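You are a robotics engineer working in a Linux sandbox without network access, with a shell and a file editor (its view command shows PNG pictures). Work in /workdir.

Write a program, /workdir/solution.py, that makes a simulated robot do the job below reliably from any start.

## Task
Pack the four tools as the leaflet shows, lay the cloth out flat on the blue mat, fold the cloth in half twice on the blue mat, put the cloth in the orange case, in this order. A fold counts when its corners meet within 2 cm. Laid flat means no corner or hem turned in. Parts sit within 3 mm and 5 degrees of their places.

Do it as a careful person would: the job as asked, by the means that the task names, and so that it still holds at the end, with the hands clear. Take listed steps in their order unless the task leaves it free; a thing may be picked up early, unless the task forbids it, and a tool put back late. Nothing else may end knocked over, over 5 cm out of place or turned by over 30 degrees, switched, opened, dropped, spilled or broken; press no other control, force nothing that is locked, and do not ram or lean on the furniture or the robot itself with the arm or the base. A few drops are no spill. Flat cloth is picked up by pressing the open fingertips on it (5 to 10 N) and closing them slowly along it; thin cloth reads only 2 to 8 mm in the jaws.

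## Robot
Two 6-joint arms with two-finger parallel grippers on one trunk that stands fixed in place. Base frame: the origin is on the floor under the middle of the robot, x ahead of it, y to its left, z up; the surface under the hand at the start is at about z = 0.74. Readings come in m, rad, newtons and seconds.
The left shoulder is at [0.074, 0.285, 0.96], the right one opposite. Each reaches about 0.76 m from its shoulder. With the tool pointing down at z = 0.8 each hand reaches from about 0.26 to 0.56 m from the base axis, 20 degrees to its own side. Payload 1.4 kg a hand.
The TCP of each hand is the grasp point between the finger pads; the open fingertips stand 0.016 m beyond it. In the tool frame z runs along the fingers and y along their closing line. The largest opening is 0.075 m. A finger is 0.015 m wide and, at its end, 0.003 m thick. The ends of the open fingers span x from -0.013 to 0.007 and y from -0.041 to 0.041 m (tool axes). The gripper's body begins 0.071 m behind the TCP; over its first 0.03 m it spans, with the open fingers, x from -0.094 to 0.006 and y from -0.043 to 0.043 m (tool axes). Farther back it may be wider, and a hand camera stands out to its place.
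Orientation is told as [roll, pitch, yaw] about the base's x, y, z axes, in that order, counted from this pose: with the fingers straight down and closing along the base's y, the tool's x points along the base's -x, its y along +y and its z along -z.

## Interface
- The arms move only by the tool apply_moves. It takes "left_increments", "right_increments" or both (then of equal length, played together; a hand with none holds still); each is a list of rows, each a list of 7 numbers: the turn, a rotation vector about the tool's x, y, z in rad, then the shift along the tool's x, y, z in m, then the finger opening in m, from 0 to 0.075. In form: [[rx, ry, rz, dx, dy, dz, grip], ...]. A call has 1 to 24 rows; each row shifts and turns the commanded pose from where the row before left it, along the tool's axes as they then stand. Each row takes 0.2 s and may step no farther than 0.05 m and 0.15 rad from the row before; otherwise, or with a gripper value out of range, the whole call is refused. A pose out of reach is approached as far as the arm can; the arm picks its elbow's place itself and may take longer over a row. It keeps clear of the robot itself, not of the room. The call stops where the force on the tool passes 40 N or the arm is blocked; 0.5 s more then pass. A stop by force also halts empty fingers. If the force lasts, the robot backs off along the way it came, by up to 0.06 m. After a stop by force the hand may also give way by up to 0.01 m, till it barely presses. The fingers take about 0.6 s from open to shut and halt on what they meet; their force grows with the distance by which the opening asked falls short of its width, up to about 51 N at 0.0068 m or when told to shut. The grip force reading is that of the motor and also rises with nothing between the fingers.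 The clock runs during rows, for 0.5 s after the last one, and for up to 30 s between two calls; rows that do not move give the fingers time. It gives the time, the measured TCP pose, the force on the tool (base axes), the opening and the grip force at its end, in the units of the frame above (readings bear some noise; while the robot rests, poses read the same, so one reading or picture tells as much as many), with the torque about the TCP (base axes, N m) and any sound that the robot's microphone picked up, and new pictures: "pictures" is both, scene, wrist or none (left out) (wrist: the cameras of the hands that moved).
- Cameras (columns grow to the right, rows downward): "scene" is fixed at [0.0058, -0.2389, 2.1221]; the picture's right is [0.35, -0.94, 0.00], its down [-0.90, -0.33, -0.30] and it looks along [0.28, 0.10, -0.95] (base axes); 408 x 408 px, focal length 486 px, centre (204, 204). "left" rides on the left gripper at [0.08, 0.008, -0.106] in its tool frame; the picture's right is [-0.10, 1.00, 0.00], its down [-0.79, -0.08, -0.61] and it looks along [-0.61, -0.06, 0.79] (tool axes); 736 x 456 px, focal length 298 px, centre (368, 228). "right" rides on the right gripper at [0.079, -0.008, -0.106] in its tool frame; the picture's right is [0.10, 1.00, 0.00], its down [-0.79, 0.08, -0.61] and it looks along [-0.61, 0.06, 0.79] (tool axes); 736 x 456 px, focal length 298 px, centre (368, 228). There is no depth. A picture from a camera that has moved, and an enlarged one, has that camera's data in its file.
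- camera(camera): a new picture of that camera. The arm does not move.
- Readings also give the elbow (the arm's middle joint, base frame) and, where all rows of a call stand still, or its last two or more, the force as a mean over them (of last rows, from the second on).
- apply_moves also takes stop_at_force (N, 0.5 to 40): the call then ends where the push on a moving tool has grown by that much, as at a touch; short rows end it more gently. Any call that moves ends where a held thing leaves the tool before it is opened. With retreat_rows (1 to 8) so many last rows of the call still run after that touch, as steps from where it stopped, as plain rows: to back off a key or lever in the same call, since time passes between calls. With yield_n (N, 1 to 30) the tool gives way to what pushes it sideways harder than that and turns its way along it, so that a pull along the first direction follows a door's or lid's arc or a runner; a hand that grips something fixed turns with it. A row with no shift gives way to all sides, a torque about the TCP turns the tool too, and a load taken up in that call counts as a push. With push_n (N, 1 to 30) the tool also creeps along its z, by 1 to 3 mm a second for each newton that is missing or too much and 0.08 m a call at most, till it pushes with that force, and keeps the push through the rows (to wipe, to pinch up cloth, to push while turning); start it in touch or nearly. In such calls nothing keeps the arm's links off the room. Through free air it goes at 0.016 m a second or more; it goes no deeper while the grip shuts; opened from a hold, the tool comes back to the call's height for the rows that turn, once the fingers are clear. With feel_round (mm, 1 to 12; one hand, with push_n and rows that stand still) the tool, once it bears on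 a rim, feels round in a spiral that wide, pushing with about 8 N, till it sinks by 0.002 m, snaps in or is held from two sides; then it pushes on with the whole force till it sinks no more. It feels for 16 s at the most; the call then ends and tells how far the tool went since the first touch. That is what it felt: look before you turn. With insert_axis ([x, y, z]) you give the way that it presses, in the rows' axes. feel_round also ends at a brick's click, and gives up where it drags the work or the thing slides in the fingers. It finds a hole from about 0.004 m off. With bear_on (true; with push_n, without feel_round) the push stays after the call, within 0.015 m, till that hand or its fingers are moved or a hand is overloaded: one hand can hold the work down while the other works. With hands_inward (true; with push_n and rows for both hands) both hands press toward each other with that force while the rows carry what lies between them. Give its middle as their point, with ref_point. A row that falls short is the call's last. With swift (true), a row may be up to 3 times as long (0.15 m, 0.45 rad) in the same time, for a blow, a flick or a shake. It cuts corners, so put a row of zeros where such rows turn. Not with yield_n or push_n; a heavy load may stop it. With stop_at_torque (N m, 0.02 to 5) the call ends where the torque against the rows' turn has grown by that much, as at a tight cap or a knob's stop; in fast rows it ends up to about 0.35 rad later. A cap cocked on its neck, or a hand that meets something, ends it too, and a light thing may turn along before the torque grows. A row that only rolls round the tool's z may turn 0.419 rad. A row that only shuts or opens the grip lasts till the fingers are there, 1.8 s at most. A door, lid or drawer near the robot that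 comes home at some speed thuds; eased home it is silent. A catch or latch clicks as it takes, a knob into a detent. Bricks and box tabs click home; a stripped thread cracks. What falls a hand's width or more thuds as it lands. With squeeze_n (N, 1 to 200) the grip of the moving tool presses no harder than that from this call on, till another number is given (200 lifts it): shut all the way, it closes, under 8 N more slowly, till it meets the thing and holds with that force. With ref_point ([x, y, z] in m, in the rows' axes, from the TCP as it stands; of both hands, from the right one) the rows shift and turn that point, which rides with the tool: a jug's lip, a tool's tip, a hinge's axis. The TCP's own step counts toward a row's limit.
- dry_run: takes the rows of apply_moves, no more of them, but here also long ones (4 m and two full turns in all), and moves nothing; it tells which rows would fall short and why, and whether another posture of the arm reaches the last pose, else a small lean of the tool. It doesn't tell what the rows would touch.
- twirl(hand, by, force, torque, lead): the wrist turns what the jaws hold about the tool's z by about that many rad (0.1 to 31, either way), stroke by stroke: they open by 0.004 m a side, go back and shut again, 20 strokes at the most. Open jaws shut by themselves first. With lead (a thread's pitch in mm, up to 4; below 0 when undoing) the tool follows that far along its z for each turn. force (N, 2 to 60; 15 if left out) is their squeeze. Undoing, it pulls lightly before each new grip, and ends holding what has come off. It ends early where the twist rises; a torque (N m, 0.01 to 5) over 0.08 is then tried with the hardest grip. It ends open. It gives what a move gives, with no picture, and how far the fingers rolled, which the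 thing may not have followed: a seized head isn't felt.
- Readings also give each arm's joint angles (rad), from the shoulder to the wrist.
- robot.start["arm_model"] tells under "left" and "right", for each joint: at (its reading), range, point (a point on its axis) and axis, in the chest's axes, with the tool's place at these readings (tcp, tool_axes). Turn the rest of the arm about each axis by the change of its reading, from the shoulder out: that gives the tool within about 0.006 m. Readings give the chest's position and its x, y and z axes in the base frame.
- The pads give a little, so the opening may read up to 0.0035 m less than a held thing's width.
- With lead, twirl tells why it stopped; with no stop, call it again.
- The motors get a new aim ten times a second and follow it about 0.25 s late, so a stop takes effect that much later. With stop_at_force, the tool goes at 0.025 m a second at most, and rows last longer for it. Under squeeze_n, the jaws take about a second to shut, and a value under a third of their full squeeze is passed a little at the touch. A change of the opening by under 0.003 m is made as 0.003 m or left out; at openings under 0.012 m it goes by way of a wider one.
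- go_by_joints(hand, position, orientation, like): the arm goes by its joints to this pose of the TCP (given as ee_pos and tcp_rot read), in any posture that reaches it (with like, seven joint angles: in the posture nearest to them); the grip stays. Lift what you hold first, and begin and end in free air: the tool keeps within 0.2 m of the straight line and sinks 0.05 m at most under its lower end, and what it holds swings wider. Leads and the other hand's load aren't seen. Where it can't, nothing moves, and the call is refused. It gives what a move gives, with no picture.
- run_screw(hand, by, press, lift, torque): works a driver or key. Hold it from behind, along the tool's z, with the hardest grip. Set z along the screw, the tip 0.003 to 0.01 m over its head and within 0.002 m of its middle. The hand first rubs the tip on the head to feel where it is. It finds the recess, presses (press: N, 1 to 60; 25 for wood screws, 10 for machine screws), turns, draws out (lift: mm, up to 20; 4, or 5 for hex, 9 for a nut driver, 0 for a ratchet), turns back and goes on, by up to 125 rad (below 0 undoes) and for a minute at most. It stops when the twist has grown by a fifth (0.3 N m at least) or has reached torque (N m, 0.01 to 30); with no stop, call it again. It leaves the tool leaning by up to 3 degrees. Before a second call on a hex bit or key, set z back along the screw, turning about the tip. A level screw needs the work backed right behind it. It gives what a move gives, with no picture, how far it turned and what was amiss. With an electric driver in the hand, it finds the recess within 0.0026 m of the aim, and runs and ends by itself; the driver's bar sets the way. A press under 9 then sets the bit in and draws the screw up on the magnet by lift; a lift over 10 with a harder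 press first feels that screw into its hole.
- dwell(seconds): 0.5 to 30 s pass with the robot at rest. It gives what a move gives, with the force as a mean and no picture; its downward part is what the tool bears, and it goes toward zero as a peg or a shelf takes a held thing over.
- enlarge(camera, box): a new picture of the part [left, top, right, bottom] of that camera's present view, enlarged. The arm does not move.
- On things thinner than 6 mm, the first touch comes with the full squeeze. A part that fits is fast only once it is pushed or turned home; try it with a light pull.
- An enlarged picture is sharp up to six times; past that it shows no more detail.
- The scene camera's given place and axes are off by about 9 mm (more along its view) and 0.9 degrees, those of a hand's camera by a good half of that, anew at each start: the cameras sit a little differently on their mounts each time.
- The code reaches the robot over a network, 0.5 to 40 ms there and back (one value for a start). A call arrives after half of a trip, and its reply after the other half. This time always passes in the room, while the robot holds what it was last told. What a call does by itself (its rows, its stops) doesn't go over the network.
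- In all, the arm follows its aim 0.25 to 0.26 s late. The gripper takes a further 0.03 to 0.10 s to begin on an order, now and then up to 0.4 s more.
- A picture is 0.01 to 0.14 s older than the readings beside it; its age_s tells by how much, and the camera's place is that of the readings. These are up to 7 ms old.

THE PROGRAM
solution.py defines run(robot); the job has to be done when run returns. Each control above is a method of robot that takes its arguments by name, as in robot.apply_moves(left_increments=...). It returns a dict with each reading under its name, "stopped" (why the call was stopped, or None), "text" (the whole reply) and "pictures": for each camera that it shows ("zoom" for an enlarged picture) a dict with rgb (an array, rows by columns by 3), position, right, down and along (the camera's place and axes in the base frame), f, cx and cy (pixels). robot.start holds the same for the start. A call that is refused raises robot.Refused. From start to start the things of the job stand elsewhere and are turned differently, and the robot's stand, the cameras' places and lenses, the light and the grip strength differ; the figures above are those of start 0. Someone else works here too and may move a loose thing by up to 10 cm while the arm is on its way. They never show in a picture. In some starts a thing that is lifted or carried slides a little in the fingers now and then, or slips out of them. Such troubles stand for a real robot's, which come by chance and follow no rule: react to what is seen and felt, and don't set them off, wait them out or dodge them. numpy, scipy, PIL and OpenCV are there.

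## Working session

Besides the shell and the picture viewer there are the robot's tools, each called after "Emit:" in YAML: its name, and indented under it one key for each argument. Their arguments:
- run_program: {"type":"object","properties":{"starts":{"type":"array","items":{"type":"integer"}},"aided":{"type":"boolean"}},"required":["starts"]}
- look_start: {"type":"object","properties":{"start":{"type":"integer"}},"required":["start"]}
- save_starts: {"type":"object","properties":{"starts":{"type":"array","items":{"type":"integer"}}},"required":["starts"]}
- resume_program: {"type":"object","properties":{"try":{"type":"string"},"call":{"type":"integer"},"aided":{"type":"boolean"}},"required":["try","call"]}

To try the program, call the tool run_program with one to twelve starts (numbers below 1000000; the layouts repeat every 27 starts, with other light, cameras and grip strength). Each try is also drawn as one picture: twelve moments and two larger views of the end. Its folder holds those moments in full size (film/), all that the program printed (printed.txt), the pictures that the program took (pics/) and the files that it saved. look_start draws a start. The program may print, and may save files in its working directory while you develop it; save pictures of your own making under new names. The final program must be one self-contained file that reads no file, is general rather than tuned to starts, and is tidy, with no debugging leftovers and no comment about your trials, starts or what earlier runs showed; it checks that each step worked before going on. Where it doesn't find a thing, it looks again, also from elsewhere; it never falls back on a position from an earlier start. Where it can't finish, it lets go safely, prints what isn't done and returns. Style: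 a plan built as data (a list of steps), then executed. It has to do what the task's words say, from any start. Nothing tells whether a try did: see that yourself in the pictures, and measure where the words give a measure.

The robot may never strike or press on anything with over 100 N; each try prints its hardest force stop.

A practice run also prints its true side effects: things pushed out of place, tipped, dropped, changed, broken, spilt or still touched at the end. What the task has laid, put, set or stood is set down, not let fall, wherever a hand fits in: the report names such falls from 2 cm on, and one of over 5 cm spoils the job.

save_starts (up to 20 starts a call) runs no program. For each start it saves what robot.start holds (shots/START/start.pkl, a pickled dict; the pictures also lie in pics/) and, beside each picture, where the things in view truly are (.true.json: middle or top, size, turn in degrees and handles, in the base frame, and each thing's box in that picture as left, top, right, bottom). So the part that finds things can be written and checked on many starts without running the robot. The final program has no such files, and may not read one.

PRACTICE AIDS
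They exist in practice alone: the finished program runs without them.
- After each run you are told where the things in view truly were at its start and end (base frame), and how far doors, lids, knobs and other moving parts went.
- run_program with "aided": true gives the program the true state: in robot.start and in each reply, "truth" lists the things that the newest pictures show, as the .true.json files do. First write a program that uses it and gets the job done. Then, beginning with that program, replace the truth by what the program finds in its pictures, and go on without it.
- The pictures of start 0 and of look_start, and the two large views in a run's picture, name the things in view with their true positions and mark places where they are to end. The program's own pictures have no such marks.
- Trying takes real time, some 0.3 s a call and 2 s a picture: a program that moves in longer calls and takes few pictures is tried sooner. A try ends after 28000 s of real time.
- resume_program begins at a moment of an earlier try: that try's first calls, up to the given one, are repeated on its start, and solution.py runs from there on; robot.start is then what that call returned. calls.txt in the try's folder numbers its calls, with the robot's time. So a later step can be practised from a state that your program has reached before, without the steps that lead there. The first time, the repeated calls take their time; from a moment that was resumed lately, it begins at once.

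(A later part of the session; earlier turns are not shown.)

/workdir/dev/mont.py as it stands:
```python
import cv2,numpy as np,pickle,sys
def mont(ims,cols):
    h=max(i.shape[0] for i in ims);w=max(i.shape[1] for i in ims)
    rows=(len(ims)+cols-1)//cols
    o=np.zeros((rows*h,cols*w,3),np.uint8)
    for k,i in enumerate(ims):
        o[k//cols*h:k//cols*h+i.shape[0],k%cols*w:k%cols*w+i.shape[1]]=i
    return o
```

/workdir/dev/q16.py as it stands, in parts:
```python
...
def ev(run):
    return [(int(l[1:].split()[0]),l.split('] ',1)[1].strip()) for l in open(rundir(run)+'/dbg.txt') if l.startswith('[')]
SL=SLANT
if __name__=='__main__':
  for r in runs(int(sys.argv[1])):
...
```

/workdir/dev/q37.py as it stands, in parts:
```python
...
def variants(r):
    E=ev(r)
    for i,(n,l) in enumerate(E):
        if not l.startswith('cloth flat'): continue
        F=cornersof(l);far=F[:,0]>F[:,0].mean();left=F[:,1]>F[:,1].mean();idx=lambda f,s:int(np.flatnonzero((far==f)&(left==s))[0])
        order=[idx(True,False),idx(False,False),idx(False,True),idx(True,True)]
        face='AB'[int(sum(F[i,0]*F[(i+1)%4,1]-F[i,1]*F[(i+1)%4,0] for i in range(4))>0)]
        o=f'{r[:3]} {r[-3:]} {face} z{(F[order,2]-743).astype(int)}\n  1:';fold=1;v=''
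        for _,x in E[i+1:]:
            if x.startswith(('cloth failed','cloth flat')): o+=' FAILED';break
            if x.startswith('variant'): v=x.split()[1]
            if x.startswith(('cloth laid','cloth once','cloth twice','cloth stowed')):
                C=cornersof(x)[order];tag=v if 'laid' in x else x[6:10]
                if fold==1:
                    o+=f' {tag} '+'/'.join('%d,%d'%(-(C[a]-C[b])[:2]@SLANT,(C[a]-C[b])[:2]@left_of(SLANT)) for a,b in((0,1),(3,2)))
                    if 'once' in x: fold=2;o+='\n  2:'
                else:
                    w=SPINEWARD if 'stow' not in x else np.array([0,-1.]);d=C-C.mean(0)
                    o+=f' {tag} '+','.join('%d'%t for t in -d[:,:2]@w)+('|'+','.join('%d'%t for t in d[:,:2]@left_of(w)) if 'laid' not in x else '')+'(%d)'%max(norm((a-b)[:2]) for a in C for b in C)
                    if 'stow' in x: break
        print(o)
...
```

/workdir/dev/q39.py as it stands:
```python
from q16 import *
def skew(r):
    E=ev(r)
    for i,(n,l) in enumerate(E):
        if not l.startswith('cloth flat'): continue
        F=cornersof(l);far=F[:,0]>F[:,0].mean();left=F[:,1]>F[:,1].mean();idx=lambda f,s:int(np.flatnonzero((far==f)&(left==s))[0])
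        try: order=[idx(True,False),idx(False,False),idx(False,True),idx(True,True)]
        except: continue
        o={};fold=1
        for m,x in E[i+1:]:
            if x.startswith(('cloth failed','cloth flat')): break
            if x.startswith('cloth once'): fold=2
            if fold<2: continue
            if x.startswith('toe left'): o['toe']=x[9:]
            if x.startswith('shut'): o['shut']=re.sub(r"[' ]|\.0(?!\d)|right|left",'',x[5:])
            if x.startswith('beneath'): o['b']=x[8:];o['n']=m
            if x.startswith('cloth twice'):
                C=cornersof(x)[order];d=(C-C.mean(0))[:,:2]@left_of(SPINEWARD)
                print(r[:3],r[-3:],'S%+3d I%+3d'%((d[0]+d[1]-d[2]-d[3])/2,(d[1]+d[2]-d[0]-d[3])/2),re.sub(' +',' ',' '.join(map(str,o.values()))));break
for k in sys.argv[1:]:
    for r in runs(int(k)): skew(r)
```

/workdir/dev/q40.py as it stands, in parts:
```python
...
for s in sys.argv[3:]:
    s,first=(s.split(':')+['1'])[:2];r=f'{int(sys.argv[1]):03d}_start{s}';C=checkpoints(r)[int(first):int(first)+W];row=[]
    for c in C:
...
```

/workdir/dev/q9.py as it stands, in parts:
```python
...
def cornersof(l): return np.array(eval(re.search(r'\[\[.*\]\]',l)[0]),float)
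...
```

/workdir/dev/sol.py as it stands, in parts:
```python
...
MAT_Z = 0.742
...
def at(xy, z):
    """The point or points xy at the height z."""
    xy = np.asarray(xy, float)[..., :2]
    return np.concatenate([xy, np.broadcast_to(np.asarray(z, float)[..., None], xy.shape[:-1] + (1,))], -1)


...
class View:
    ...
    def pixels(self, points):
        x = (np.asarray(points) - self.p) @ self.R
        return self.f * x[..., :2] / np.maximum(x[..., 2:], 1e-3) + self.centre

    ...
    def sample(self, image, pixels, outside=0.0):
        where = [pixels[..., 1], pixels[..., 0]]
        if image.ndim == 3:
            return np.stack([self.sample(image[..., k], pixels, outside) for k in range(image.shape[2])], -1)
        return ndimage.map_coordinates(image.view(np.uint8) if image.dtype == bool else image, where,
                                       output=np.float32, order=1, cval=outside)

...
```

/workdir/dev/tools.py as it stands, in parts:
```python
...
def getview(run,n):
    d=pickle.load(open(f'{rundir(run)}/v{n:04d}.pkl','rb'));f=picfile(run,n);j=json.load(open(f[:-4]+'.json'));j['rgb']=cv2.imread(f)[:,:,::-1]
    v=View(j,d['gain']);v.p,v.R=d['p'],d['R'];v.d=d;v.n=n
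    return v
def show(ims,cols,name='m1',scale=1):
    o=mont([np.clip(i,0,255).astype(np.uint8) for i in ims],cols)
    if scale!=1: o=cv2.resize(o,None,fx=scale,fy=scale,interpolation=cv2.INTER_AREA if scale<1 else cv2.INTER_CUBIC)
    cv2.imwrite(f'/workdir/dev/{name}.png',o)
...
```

Emit:
run_program:
  starts: [110,111,114,117,120,121,123,125,127,129,130,133]
  aided: true

```text
start 110: the program ran to its end; ended at 472 s after 264 calls; force stops 0; side effects: none; picture: runs/071_start110/film.png
truly, at the start (base frame, m): screen spray middle [0.632, -0.193, 0.793], turned 69.0 degrees; module puller middle [0.444, -0.443, 0.772], turned 116.0 degrees; dusting brush middle [0.7, -0.346, 0.785], turned -54.0 degrees; pocket torch middle [0.633, -0.304, 0.782], turned 54.0 degrees; cloth middle [0.461, 0.434, 0.763], its own corners [[0.353, 0.464, 0.741], [0.417, 0.401, 0.74], [0.546, 0.362, 0.741], [0.45, 0.505, 0.741]], 22% lying open; blue mat top [0.41, 0.06, 0.742], turned -90.0 degrees; orange case top [0.338, -0.275, 0.744], turned -90.0 degrees; service case middle [0.375, -0.275, 0.758], turned -90.0 degrees; brush holder middle [0.57, -0.245, 0.749], turned -90.0 degrees
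truly, at the end (base frame, m): module puller middle [0.444, -0.443, 0.772], turned 116.0 degrees; dusting brush middle [0.7, -0.346, 0.785], turned -54.0 degrees; pocket torch middle [0.633, -0.304, 0.782], turned 54.0 degrees; cloth middle [0.483, 0.067, 0.747], its own corners [[0.529, -0.07, 0.743], [0.371, -0.088, 0.743], [0.345, 0.162, 0.743], [0.527, 0.185, 0.743]], 62% lying open; blue mat top [0.41, 0.06, 0.742], turned -90.0 degrees; orange case top [0.338, -0.275, 0.744], turned -90.0 degrees; brush holder middle [0.57, -0.245, 0.749], turned -90.0 degrees; case leaflet middle [0.773, -0.053, 0.873], turned -89.0 degrees; service case middle [0.375, -0.275, 0.758], turned -90.0 degrees
Could not fold the cloth again: the fold is not neat.
EXC _Time('time') [89, 2639, 2342, 2739]

start 111: the program ran to its end; ended at 476 s after 290 calls; force stops 0; side effects: none; picture: runs/071_start111/film.png
truly, at the start (base frame, m): screen spray middle [0.679, -0.375, 0.793], turned 37.0 degrees; module puller middle [0.414, -0.425, 0.772], turned -51.0 degrees; dusting brush middle [0.527, -0.386, 0.785], turned 127.0 degrees; pocket torch middle [0.65, -0.131, 0.782], turned -123.0 degrees; cloth middle [0.403, 0.462, 0.76], its own corners [[0.29, 0.493, 0.741], [0.358, 0.43, 0.741], [0.481, 0.433, 0.741], [0.425, 0.594, 0.751]], 25% lying open; blue mat top [0.36, 0.11, 0.742], turned -90.0 degrees; orange case top [0.288, -0.225, 0.744], turned -90.0 degrees; service case middle [0.325, -0.225, 0.758], turned -90.0 degrees; brush holder middle [0.52, -0.195, 0.749], turned -90.0 degrees; case leaflet middle [0.704, 0.135, 0.873], turned -89.0 degrees
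truly, at the end (base frame, m): module puller middle [0.414, -0.425, 0.772], turned -51.0 degrees; dusting brush middle [0.527, -0.386, 0.785], turned 127.0 degrees; pocket torch middle [0.65, -0.131, 0.782], turned -123.0 degrees; cloth middle [0.415, 0.068, 0.746], its own corners [[0.494, 0.076, 0.743], [0.549, -0.03, 0.746], [0.272, -0.061, 0.743], [0.264, 0.067, 0.744]], 56% lying open; blue mat top [0.36, 0.11, 0.742], turned -90.0 degrees; orange case top [0.288, -0.225, 0.744], turned -90.0 degrees; case leaflet middle [0.704, 0.135, 0.873], turned -89.0 degrees; brush holder middle [0.52, -0.195, 0.749], turned -90.0 degrees; service case middle [0.325, -0.225, 0.758], turned -90.0 degrees
Could not fold the cloth again: the fold is not neat.
EXC _Time('time') [89, 2639, 2342, 2739]

start 114: the program ran to its end; ended at 471 s after 235 calls; force stops 0; side effects: none; picture: runs/071_start114/film.png
truly, at the start (base frame, m): screen spray middle [0.571, -0.488, 0.793], turned 163.0 degrees; module puller middle [0.749, -0.353, 0.772], turned -27.0 degrees; dusting brush middle [0.598, -0.424, 0.785], turned 156.0 degrees; pocket torch middle [0.376, -0.491, 0.782], turned 157.0 degrees; cloth middle [0.391, 0.401, 0.76], its own corners [[0.288, 0.435, 0.741], [0.347, 0.375, 0.741], [0.472, 0.389, 0.741], [0.39, 0.488, 0.741]], 22% lying open; blue mat top [0.41, 0.01, 0.742], turned -90.0 degrees; orange case top [0.338, -0.325, 0.744], turned -90.0 degrees; service case middle [0.375, -0.325, 0.758], turned -90.0 degrees; brush holder middle [0.57, -0.295, 0.749], turned -90.0 degrees
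truly, at the end (base frame, m): screen spray middle [0.571, -0.488, 0.793], turned 163.0 degrees; module puller middle [0.749, -0.353, 0.772], turned -27.0 degrees; dusting brush middle [0.598, -0.424, 0.785], turned 156.0 degrees; cloth middle [0.443, -0.02, 0.744], its own corners [[0.588, 0.145, 0.745], [0.273, 0.124, 0.749], [0.309, -0.182, 0.748], [0.605, -0.152, 0.756]], 97% lying open; blue mat top [0.41, 0.01, 0.742], turned -90.0 degrees; orange case top [0.338, -0.325, 0.744], turned -90.0 degrees; case leaflet middle [0.756, 0.068, 0.873], turned -92.0 degrees; brush holder middle [0.57, -0.295, 0.749], turned -90.0 degrees; service case middle [0.375, -0.325, 0.758], turned -90.0 degrees
EXC _Time('time') [89, 2639, 2342, 2739]

start 117: the program ran to its end; ended at 527 s after 300 calls; force stops 0; side effects: none; picture: runs/071_start117/film.png
truly, at the start (base frame, m): screen spray middle [0.582, -0.278, 0.793], turned 96.0 degrees; module puller middle [0.432, -0.398, 0.772], turned -124.0 degrees; dusting brush middle [0.714, -0.212, 0.785], turned -136.0 degrees; pocket torch middle [0.6, -0.184, 0.782], turned 84.0 degrees; cloth middle [0.367, 0.474, 0.759], its own corners [[0.238, 0.457, 0.745], [0.309, 0.434, 0.741], [0.449, 0.408, 0.741], [0.386, 0.531, 0.763]], 28% lying open; blue mat top [0.36, 0.11, 0.742], turned -90.0 degrees; orange case top [0.288, -0.225, 0.744], turned -90.0 degrees; service case middle [0.325, -0.225, 0.758], turned -90.0 degrees; brush holder middle [0.52, -0.195, 0.749], turned -90.0 degrees; case leaflet middle [0.701, 0.152, 0.873], turned -91.0 degrees
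truly, at the end (base frame, m): screen spray middle [0.582, -0.278, 0.793], turned 96.0 degrees; module puller middle [0.432, -0.398, 0.772], turned -124.0 degrees; dusting brush middle [0.714, -0.212, 0.785], turned -136.0 degrees; pocket torch middle [0.6, -0.184, 0.782], turned 84.0 degrees; cloth middle [0.374, 0.076, 0.748], its own corners [[0.219, 0.112, 0.743], [0.221, 0.106, 0.743], [0.465, -0.057, 0.743], [0.454, -0.046, 0.756]], 41% lying open; blue mat top [0.36, 0.11, 0.742], turned -90.0 degrees; service case middle [0.325, -0.225, 0.758], turned -90.0 degrees; brush holder middle [0.52, -0.195, 0.749], turned -90.0 degrees; case leaflet middle [0.701, 0.152, 0.873], turned -91.0 degrees
Could not fold the cloth again: the doubled cloth could not be pinched.
EXC _Time('time') [89, 2639, 2342, 2739]

start 120: the program ran to its end; ended at 491 s after 261 calls; force stops 0; side effects: none; picture: runs/071_start120/film.png
truly, at the start (base frame, m): screen spray middle [0.61, -0.463, 0.793], turned -37.0 degrees; module puller middle [0.695, -0.345, 0.772], turned 145.0 degrees; dusting brush middle [0.587, -0.3, 0.785], turned -177.0 degrees; pocket torch middle [0.545, -0.362, 0.782], turned 134.0 degrees; cloth middle [0.421, 0.413, 0.76], its own corners [[0.311, 0.414, 0.741], [0.374, 0.382, 0.741], [0.491, 0.346, 0.742], [0.475, 0.528, 0.743]], 23% lying open; blue mat top [0.36, 0.06, 0.742], turned -90.0 degrees; orange case top [0.288, -0.275, 0.744], turned -90.0 degrees; service case middle [0.325, -0.275, 0.758], turned -90.0 degrees; brush holder middle [0.52, -0.245, 0.749], turned -90.0 degrees; case leaflet middle [0.702, 0.046, 0.873], turned -83.0 degrees
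truly, at the end (base frame, m): screen spray middle [0.61, -0.463, 0.793], turned -37.0 degrees; module puller middle [0.695, -0.345, 0.772], turned 145.0 degrees; dusting brush middle [0.587, -0.3, 0.785], turned -177.0 degrees; pocket torch middle [0.545, -0.362, 0.782], turned 134.0 degrees; cloth middle [0.374, 0.074, 0.748], its own corners [[0.542, -0.048, 0.746], [0.277, -0.093, 0.745], [0.271, 0.146, 0.743], [0.467, 0.206, 0.746]], 72% lying open; blue mat top [0.36, 0.06, 0.742], turned -90.0 degrees; orange case top [0.288, -0.275, 0.744], turned -90.0 degrees; service case middle [0.325, -0.275, 0.758], turned -90.0 degrees; brush holder middle [0.52, -0.245, 0.749], turned -90.0 degrees; case leaflet middle [0.702, 0.046, 0.873], turned -83.0 degrees
EXC _Time('time') [89, 2639, 2342, 2739]

start 121: the program ran to its end; ended at 604 s after 335 calls; force stops 1, the hardest at 40 N; side effects: none; picture: runs/071_start121/film.png
truly, at the start (base frame, m): screen spray middle [0.717, -0.465, 0.793], turned -5.0 degrees; module puller middle [0.717, -0.384, 0.772], turned -145.0 degrees; dusting brush middle [0.627, -0.166, 0.786], turned 14.0 degrees; pocket torch middle [0.471, -0.486, 0.782], turned 123.0 degrees; cloth middle [0.379, 0.335, 0.762], its own corners [[0.296, 0.416, 0.745], [0.313, 0.333, 0.741], [0.425, 0.234, 0.741], [0.428, 0.415, 0.741]], 24% lying open; blue mat top [0.41, 0.01, 0.742], turned -90.0 degrees; orange case top [0.338, -0.325, 0.744], turned -90.0 degrees; service case middle [0.375, -0.325, 0.758], turned -90.0 degrees; brush holder middle [0.57, -0.295, 0.749], turned -90.0 degrees
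truly, at the end (base frame, m): screen spray middle [0.717, -0.465, 0.793], turned -5.0 degrees; module puller middle [0.717, -0.384, 0.772], turned -145.0 degrees; dusting brush middle [0.627, -0.166, 0.786], turned 14.0 degrees; pocket torch middle [0.471, -0.486, 0.782], turned 123.0 degrees; cloth middle [0.332, -0.333, 0.748], its own corners [[0.265, -0.279, 0.745], [0.274, -0.274, 0.745], [0.251, -0.249, 0.749], [0.247, -0.25, 0.749]], 28% lying open; blue mat top [0.41, 0.01, 0.742], turned -90.0 degrees; orange case top [0.338, -0.325, 0.744], turned -90.0 degrees; service case middle [0.375, -0.325, 0.758], turned -90.0 degrees; brush holder middle [0.57, -0.295, 0.749], turned -90.0 degrees; scrap tray middle [0.43, 0.595, 0.755], turned -90.0 degrees; case leaflet middle [0.768, -0.059, 0.873], turned -88.0 degrees
All done.

start 123: the program ran to its end; ended at 507 s after 307 calls; force stops 0; side effects: none; picture: runs/071_start123/film.png
truly, at the start (base frame, m): screen spray middle [0.414, -0.522, 0.793], turned 106.0 degrees; module puller middle [0.717, -0.384, 0.772], turned 157.0 degrees; dusting brush middle [0.506, -0.399, 0.785], turned -156.0 degrees; pocket torch middle [0.511, -0.227, 0.782], turned -91.0 degrees; cloth middle [0.39, 0.369, 0.76], its own corners [[0.28, 0.369, 0.748], [0.345, 0.346, 0.741], [0.482, 0.304, 0.741], [0.431, 0.493, 0.741]], 24% lying open; blue mat top [0.36, 0.01, 0.742], turned -90.0 degrees; orange case top [0.288, -0.325, 0.744], turned -90.0 degrees; service case middle [0.325, -0.325, 0.758], turned -90.0 degrees; brush holder middle [0.52, -0.295, 0.749], turned -90.0 degrees; case leaflet middle [0.697, -0.016, 0.873], turned -93.0 degrees
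truly, at the end (base frame, m): screen spray middle [0.414, -0.522, 0.793], turned 106.0 degrees; module puller middle [0.717, -0.384, 0.772], turned 157.0 degrees; dusting brush middle [0.506, -0.399, 0.785], turned -156.0 degrees; pocket torch middle [0.511, -0.227, 0.782], turned -91.0 degrees; cloth middle [0.381, 0.047, 0.752], its own corners [[0.352, 0.143, 0.743], [0.284, 0.05, 0.743], [0.274, 0.058, 0.743], [0.304, 0.128, 0.743]], 29% lying open; blue mat top [0.36, 0.01, 0.742], turned -90.0 degrees; orange case top [0.288, -0.325, 0.744], turned -90.0 degrees; service case middle [0.325, -0.325, 0.758], turned -90.0 degrees; brush holder middle [0.52, -0.295, 0.749], turned -90.0 degrees
Could not fold the cloth again: the doubled cloth could not be pinched.
Could not fold the cloth again: the fold is not neat.
EXC _Time('time') [89, 2639, 2342, 2739]

start 125: the program ran to its end; ended at 491 s after 281 calls; force stops 0; side effects: none; picture: runs/071_start125/film.png
truly, at the start (base frame, m): screen spray middle [0.67, -0.183, 0.793], turned -32.0 degrees; module puller middle [0.637, -0.461, 0.772], turned 11.0 degrees; dusting brush middle [0.514, -0.168, 0.785], turned -16.0 degrees; pocket torch middle [0.54, -0.485, 0.782], turned 21.0 degrees; cloth middle [0.296, 0.383, 0.759], its own corners [[0.181, 0.414, 0.745], [0.226, 0.362, 0.742], [0.376, 0.317, 0.741], [0.405, 0.48, 0.741]], 27% lying open; blue mat top [0.36, 0.06, 0.742], turned -90.0 degrees; orange case top [0.288, -0.275, 0.744], turned -90.0 degrees; service case middle [0.325, -0.275, 0.758], turned -90.0 degrees; brush holder middle [0.52, -0.245, 0.749], turned -90.0 degrees
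truly, at the end (base frame, m): screen spray middle [0.67, -0.183, 0.793], turned -32.0 degrees; module puller middle [0.637, -0.461, 0.772], turned 11.0 degrees; dusting brush middle [0.514, -0.168, 0.785], turned -16.0 degrees; pocket torch middle [0.54, -0.485, 0.782], turned 21.0 degrees; cloth middle [0.482, 0.058, 0.757], its own corners [[0.507, 0.096, 0.774], [0.523, 0.0, 0.751], [0.312, 0.028, 0.744], [0.543, -0.046, 0.75]], 30% lying open; orange case top [0.288, -0.275, 0.744], turned -90.0 degrees; case leaflet middle [0.716, 0.13, 0.873], turned -88.0 degrees; brush holder middle [0.52, -0.245, 0.749], turned -90.0 degrees; service case middle [0.325, -0.275, 0.758], turned -90.0 degrees
Could not fold the cloth again: the fold is not neat.
EXC _Time('time') [89, 2639, 2342, 2739]

start 127: the program ran to its end; ended at 522 s after 262 calls; force stops 0; side effects: none; picture: runs/071_start127/film.png
truly, at the start (base frame, m): screen spray middle [0.516, -0.313, 0.793], turned 119.0 degrees; module puller middle [0.67, -0.451, 0.772], turned 154.0 degrees; dusting brush middle [0.628, -0.616, 0.785], turned -130.0 degrees; pocket torch middle [0.621, -0.359, 0.782], turned -44.0 degrees; cloth middle [0.374, 0.294, 0.762], its own corners [[0.271, 0.285, 0.75], [0.329, 0.274, 0.741], [0.466, 0.254, 0.741], [0.373, 0.389, 0.741]], 21% lying open; blue mat top [0.36, -0.09, 0.742], turned -90.0 degrees; orange case top [0.288, -0.425, 0.744], turned -90.0 degrees; service case middle [0.325, -0.425, 0.758], turned -90.0 degrees; brush holder middle [0.52, -0.395, 0.749], turned -90.0 degrees
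truly, at the end (base frame, m): screen spray middle [0.516, -0.313, 0.793], turned 119.0 degrees; module puller middle [0.67, -0.451, 0.772], turned 154.0 degrees; dusting brush middle [0.628, -0.616, 0.785], turned -130.0 degrees; pocket torch middle [0.621, -0.359, 0.782], turned -44.0 degrees; cloth middle [0.377, -0.048, 0.745], its own corners [[0.461, -0.197, 0.743], [0.461, -0.202, 0.743], [0.209, -0.018, 0.749], [0.214, -0.001, 0.743]], 50% lying open; blue mat top [0.36, -0.09, 0.742], turned -90.0 degrees; orange case top [0.288, -0.425, 0.744], turned -90.0 degrees; case leaflet middle [0.707, -0.083, 0.873], turned -90.0 degrees; service case middle [0.325, -0.425, 0.758], turned -90.0 degrees; brush holder middle [0.52, -0.395, 0.749], turned -90.0 degrees; scrap tray middle [0.38, 0.495, 0.755], turned -90.0 degrees
Could not fold the cloth again: the fingers find no footing at the cloth's rim.
EXC _Time('time') [89, 2639, 2342, 2739]

start 129: the program ran to its end; ended at 471 s after 277 calls; force stops 0; side effects: none; picture: runs/071_start129/film.png
truly, at the start (base frame, m): screen spray middle [0.677, -0.191, 0.793], turned -82.0 degrees; module puller middle [0.771, -0.362, 0.772], turned -9.0 degrees; dusting brush middle [0.511, -0.464, 0.785], turned 25.0 degrees; pocket torch middle [0.724, -0.267, 0.782], turned -36.0 degrees; cloth middle [0.405, 0.409, 0.759], its own corners [[0.278, 0.442, 0.745], [0.349, 0.39, 0.741], [0.469, 0.353, 0.741], [0.425, 0.484, 0.752]], 26% lying open; blue mat top [0.46, 0.06, 0.742], turned -90.0 degrees; orange case top [0.388, -0.275, 0.744], turned -90.0 degrees; service case middle [0.425, -0.275, 0.758], turned -90.0 degrees; brush holder middle [0.62, -0.245, 0.749], turned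 -90.0 degrees
truly, at the end (base frame, m): screen spray middle [0.677, -0.191, 0.793], turned -82.0 degrees; module puller middle [0.771, -0.362, 0.772], turned -9.0 degrees; dusting brush middle [0.511, -0.464, 0.785], turned 25.0 degrees; pocket torch middle [0.724, -0.267, 0.782], turned -36.0 degrees; cloth middle [0.492, 0.06, 0.754], its own corners [[0.503, 0.159, 0.785], [0.532, 0.015, 0.764], [0.315, 0.016, 0.744], [0.535, -0.092, 0.743]], 42% lying open; blue mat top [0.46, 0.06, 0.742], turned -90.0 degrees; orange case top [0.388, -0.275, 0.744], turned -90.0 degrees; brush holder middle [0.62, -0.245, 0.749], turned -90.0 degrees; service case middle [0.425, -0.275, 0.758], turned -90.0 degrees; case leaflet middle [0.816, 0.042, 0.873], turned -91.0 degrees
Could not fold the cloth again: the fold is not neat.
EXC _Time('time') [89, 2639, 2342, 2739]

start 130: the program ran to its end; ended at 515 s after 291 calls; force stops 0; side effects: none; picture: runs/071_start130/film.png
truly, at the start (base frame, m): screen spray middle [0.535, -0.602, 0.793], turned 158.0 degrees; module puller middle [0.628, -0.546, 0.772], turned -159.0 degrees; dusting brush middle [0.564, -0.457, 0.785], turned 24.0 degrees; pocket torch middle [0.606, -0.399, 0.782], turned 109.0 degrees; cloth middle [0.333, 0.251, 0.763], its own corners [[0.256, 0.331, 0.742], [0.29, 0.271, 0.74], [0.358, 0.16, 0.742], [0.368, 0.308, 0.741]], 18% lying open; blue mat top [0.36, -0.09, 0.742], turned -90.0 degrees; orange case top [0.288, -0.425, 0.744], turned -90.0 degrees; service case middle [0.325, -0.425, 0.758], turned -90.0 degrees; brush holder middle [0.52, -0.395, 0.749], turned -90.0 degrees
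truly, at the end (base frame, m): screen spray middle [0.535, -0.602, 0.793], turned 158.0 degrees; dusting brush middle [0.564, -0.457, 0.785], turned 24.0 degrees; cloth middle [0.499, -0.067, 0.749], its own corners [[0.431, 0.079, 0.748], [0.443, 0.056, 0.75], [0.428, -0.214, 0.743], [0.426, -0.202, 0.756]], 37% lying open; blue mat top [0.36, -0.09, 0.742], turned -90.0 degrees; orange case top [0.288, -0.425, 0.744], turned -90.0 degrees; case leaflet middle [0.689, -0.145, 0.873], turned -97.0 degrees; service case middle [0.325, -0.425, 0.758], turned -90.0 degrees
Could not fold the cloth again: the fold is not neat.
EXC _Time('time') [89, 2639, 2342, 2739]

start 133: the program ran to its end; ended at 504 s after 252 calls; force stops 6, the hardest at 46 N; side effects: none; picture: runs/071_start133/film.png
truly, at the start (base frame, m): screen spray middle [0.729, -0.4, 0.793], turned 149.0 degrees; module puller middle [0.536, -0.54, 0.772], turned 120.0 degrees; dusting brush middle [0.585, -0.384, 0.785], turned -17.0 degrees; pocket torch middle [0.596, -0.29, 0.782], turned 98.0 degrees; cloth middle [0.357, 0.32, 0.757], its own corners [[0.227, 0.315, 0.745], [0.3, 0.292, 0.74], [0.446, 0.263, 0.743], [0.423, 0.455, 0.741]], 33% lying open; blue mat top [0.36, -0.04, 0.742], turned -90.0 degrees; orange case top [0.288, -0.375, 0.744], turned -90.0 degrees; service case middle [0.325, -0.375, 0.758], turned -90.0 degrees; brush holder middle [0.52, -0.345, 0.749], turned -90.0 degrees; case leaflet middle [0.689, -0.037, 0.873], turned -91.0 degrees
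truly, at the end (base frame, m): screen spray middle [0.729, -0.4, 0.793], turned 149.0 degrees; module puller middle [0.536, -0.54, 0.772], turned 120.0 degrees; dusting brush middle [0.585, -0.384, 0.785], turned -17.0 degrees; pocket torch middle [0.596, -0.29, 0.782], turned 98.0 degrees; cloth middle [0.366, -0.025, 0.747], its own corners [[0.233, 0.123, 0.747], [0.247, -0.161, 0.746], [0.49, -0.188, 0.744], [0.511, 0.111, 0.743]], 77% lying open; blue mat top [0.36, -0.04, 0.742], turned -90.0 degrees; orange case top [0.288, -0.375, 0.744], turned -90.0 degrees; service case middle [0.325, -0.375, 0.758], turned -90.0 degrees; brush holder middle [0.52, -0.345, 0.749], turned -90.0 degrees; case leaflet middle [0.689, -0.037, 0.873], turned -91.0 degrees
EXC _Time('time') [89, 2639, 2342, 2739]
```

```bash
cd /workdir/dev; sed -i "s/'cloth twice','cloth stowed'))/'cloth twice','cloth stowed','cloth smoothed'))/; s/if x.startswith(('cloth laid','cloth once'/if x.startswith(('cloth once'/; s/,'cloth smoothed'))/))/" q37.py; python q37.py 071; python q39.py 071 | cut -c1-140; grep -h "TROUBLE\|smoothed {" ../runs/071*/dbg.txt | cut -c1-170
```

```text
071 110 A z[1 0 0 0]
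  1: once -5,-3/-1,0
  2: twic 4,-14,5,4|3,13,0,-17(36) FAILED
071 111 B z[0 7 0 0]
  1: once -1,-3/-2,-1
  2: twic -1,-6,3,4|-13,0,7,6(21) FAILED
071 117 A z[ 0 19  0 11]
  1: once -4,-12/-7,-5
  2: FAILED
071 121 A z[1 0 1 0]
  1: once -15,-9/0,-5
  2: twic -10,-10,10,10|8,18,-12,-15(40) twic -10,-10,11,10|10,20,-15,-15(42) stow -16,-11,14,13|5,14,-8,-12(36)
071 123 A z[1 0 0 0]
  1: once 21,8/0,11
  2: FAILED
071 123 A z[ 1 14  0  0]
  1: once 2,-10/1,5
  2: twic 11,-25,-13,26|67,-41,-45,19(115) FAILED
071 125 B z[2 6 0 0]
  1: once 4,-6/-3,1
  2: twic -3,-5,3,6|-12,-1,7,6(21) twic -2,-4,1,6|-11,0,6,6(20) FAILED
071 127 A z[ 5  0  4 11]
  1: once -4,3/-15,5
  2: FAILED
071 129 B z[0 0 0 0]
  1: once -4,0/-5,0
  2: twic 0,-6,2,4|-11,3,10,-2(21) twic 0,-7,2,4|-10,3,8,-1(19) FAILED
071 130 A z[0 4 2 9]
  1: once 7,-15/18,-10
  2: twic -1,-26,18,10|-17,17,21,-22(54) FAILED
071 110 S+16 I+14 [ 3.4 1.5 -6.9 0. -1.3] [-121. 20. -1.] {:(0.0053,[-1,1,-1]),:(0.0023,[-0,1,-1])} 0.14 [0.0023, 0.0023] 197
071 111 S-13 I +7 [ 3.8 -1.1 -1.7 0. -0.9] [-125. 22. -1.] {:(0.0072,[-1,1,-2]),:(0.0285,[0,-1,-1])} 0.05 [0.0029, 0.0023] 229
071 121 S+27 I +6 [ 3. -0.9 -13.3 0. -0.5] [-125. 16. -1.] {:(0.0022,[-2,-0,-3]),:(0.0056,[3,-2,-0])} 0.0 [0.0017, 0.0022] 280
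071 123 S+25 I-86 [ 4.6 -1.1 -2. 0. -0.8] [-124. 20. -1.] {:(0.0017,[-1,0,-1]),:(0.0033,[-2,1,-1])} 0.79 [0.0026, 0.0017] 291
071 125 S-13 I +5 [ 4.2 -2.5 -3.7 0. 0.7] [-118. 14. -1.] {:(0.0065,[0,2,-0]),:(0.0019,[1,0,0])} 0.06 [0.0019, 0.0019] 154
071 129 S -8 I+13 [ 2.2 -2.4 -3.6 0. -0.6] [-123. 17. -0.] {:(0.0083,[0,-0,-0]),:(0.009,[-2,1,-0])} 0.02 [0.003, 0.0025] 186
071 130 S +0 I+39 [ 1.8 0.9 -9.4 19.2 -0.9] [-121. 26. -1.] {:(0.0075,[-1,-1,-3]),:(0.0168,[-2,0,-1])} 0.14 [0.0024, 0.0018] 231
[96 196s 738r] TROUBLE the cloth could not be pinched ['lay:2331', 'lay_by_edge:2204', 'take_cloth:1934']
[213 371s 1338r] TROUBLE Trouble('the fold is not neat') ['fold_again:2501', 'check_fold:2727', 'check_fold:2373']
[245 386s 1176r] TROUBLE Trouble('the fold is not neat') ['fold_again:2501', 'check_fold:2727', 'check_fold:2373']
[296 516s 1557r] TROUBLE Trouble('the doubled cloth could not be pinched') ['fold_again:2498']
[299 547s 1974r] smoothed {'left': [2.0, -0.0], 'right': [2.0, 28.0]}
[173 301s 940r] TROUBLE Trouble('the doubled cloth could not be pinched') ['fold_again:2498']
[307 507s 1613r] TROUBLE Trouble('the fold is not neat') ['fold_again:2501', 'check_fold:2727', 'check_fold:2373']
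[173 278s 893r] smoothed {'left': [-3.0, 0.0], 'right': [2.0, 20.0]}
[185 292s 920r] TROUBLE Trouble('the fold is not neat') ['fold_again:2503', 'check_fold:2727', 'check_fold:2373']
[211 333s 1113r] TROUBLE the cloth has been moved ['lay:2333', 'open_crumple:2165', 'take_cloth:1923', 'trimmed:1806']
[260 520s 1885r] TROUBLE Trouble("the fingers find no footing at the cloth's rim") ['fold_again:2483', 'step_on_lower_layer:2454', 'take:2450']
[208 341s 1146r] smoothed {'left': [-3.0, 0.0], 'right': [2.0, 24.0]}
[222 358s 1191r] TROUBLE Trouble('the fold is not neat') ['fold_again:2503', 'check_fold:2727', 'check_fold:2373']
[247 423s 1465r] TROUBLE Trouble('the fold is not neat') ['fold_again:2501', 'check_fold:2727', 'check_fold:2373']
```

```bash
cd /workdir/dev; cat > q45.py <<'E'
from q16 import *
from tools import *
def zooms(r,tag):
    E=ev(r);out=[];cur=[]
    for n,l in E:
        if l.startswith('zoom'): cur.append((n,l.split()[1],int(l.split()[2]),int(l.split()[3]),np.array(eval(l[l.index('['):]))))
        if l.startswith(('cloth once','cloth twice')):
            if tag in l: out.append((cur,cornersof(l)))
            cur=[]
    return out
def orthozoom(v,c,half=0.04,n=240,z=MAT_Z+0.002):
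    g=np.linspace(half,-half,n);X,Y=np.meshgrid(c[0]+g,c[1]+g,indexing='ij');im=v.sample(v.rgb,v.pixels(at(np.dstack([X,Y]),z)))
    return np.ascontiguousarray(np.clip(im*205/np.percentile(im[...,0],92),0,255)[...,::-1].astype(np.uint8))
if __name__=='__main__':
  ims=[]
  for s in sys.argv[3:]:
    r=f'{int(sys.argv[1]):03d}_start{s}'
    for Z,C in zooms(r,sys.argv[2])[:1]:
        row=[]
        for n,h,i,k,sq in Z[:4]:
            v=getview(r,n);off=v.d['mat'][:2]-np.array(v.d['truth']['blue mat']['top'][:2]);c=sq+[0.015,0];im=orthozoom(v,c,n=300)
            for p in C[:,:2]/1000+off: cv2.circle(im,tuple(((c-p)[::-1]/0.08*300+150).astype(int).tolist()),2,(0,0,255),-1)
            cv2.putText(im,f'{s} {h} {k}',(2,14),0,0.5,(255,255,255),1);row.append(im)
        ims+=row+[row[0]*0]*(4-len(row))
  show(ims,4)
E
python q45.py 71 twice 110 111 121 129
```

```text
(no output)
```

```bash
cd /workdir/dev; ls src; wc -l src/*.py; ls -d /workdir/runs/07* | head -20
```

```text
05_dbg.py
10_geometry.py
15_shapes.py
20_vision.py
30_arm.py
40_rig.py
50_things.py
52_bench.py
55_packing.py
60_sheet.py
70_cloth.py
75_fold.py
80_plan.py
    80 src/05_dbg.py
   192 src/10_geometry.py
    84 src/15_shapes.py
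   237 src/20_vision.py
   133 src/30_arm.py
   335 src/40_rig.py
   201 src/50_things.py
   124 src/52_bench.py
   276 src/55_packing.py
   146 src/60_sheet.py
   551 src/70_cloth.py
   244 src/75_fold.py
    46 src/80_plan.py
  2649 total
/workdir/runs/070_start110
/workdir/runs/071_start110
/workdir/runs/071_start111
/workdir/runs/071_start114
/workdir/runs/071_start117
/workdir/runs/071_start120
/workdir/runs/071_start121
/workdir/runs/071_start123
/workdir/runs/071_start125
/workdir/runs/071_start127
/workdir/runs/071_start129
/workdir/runs/071_start130
/workdir/runs/071_start133
```

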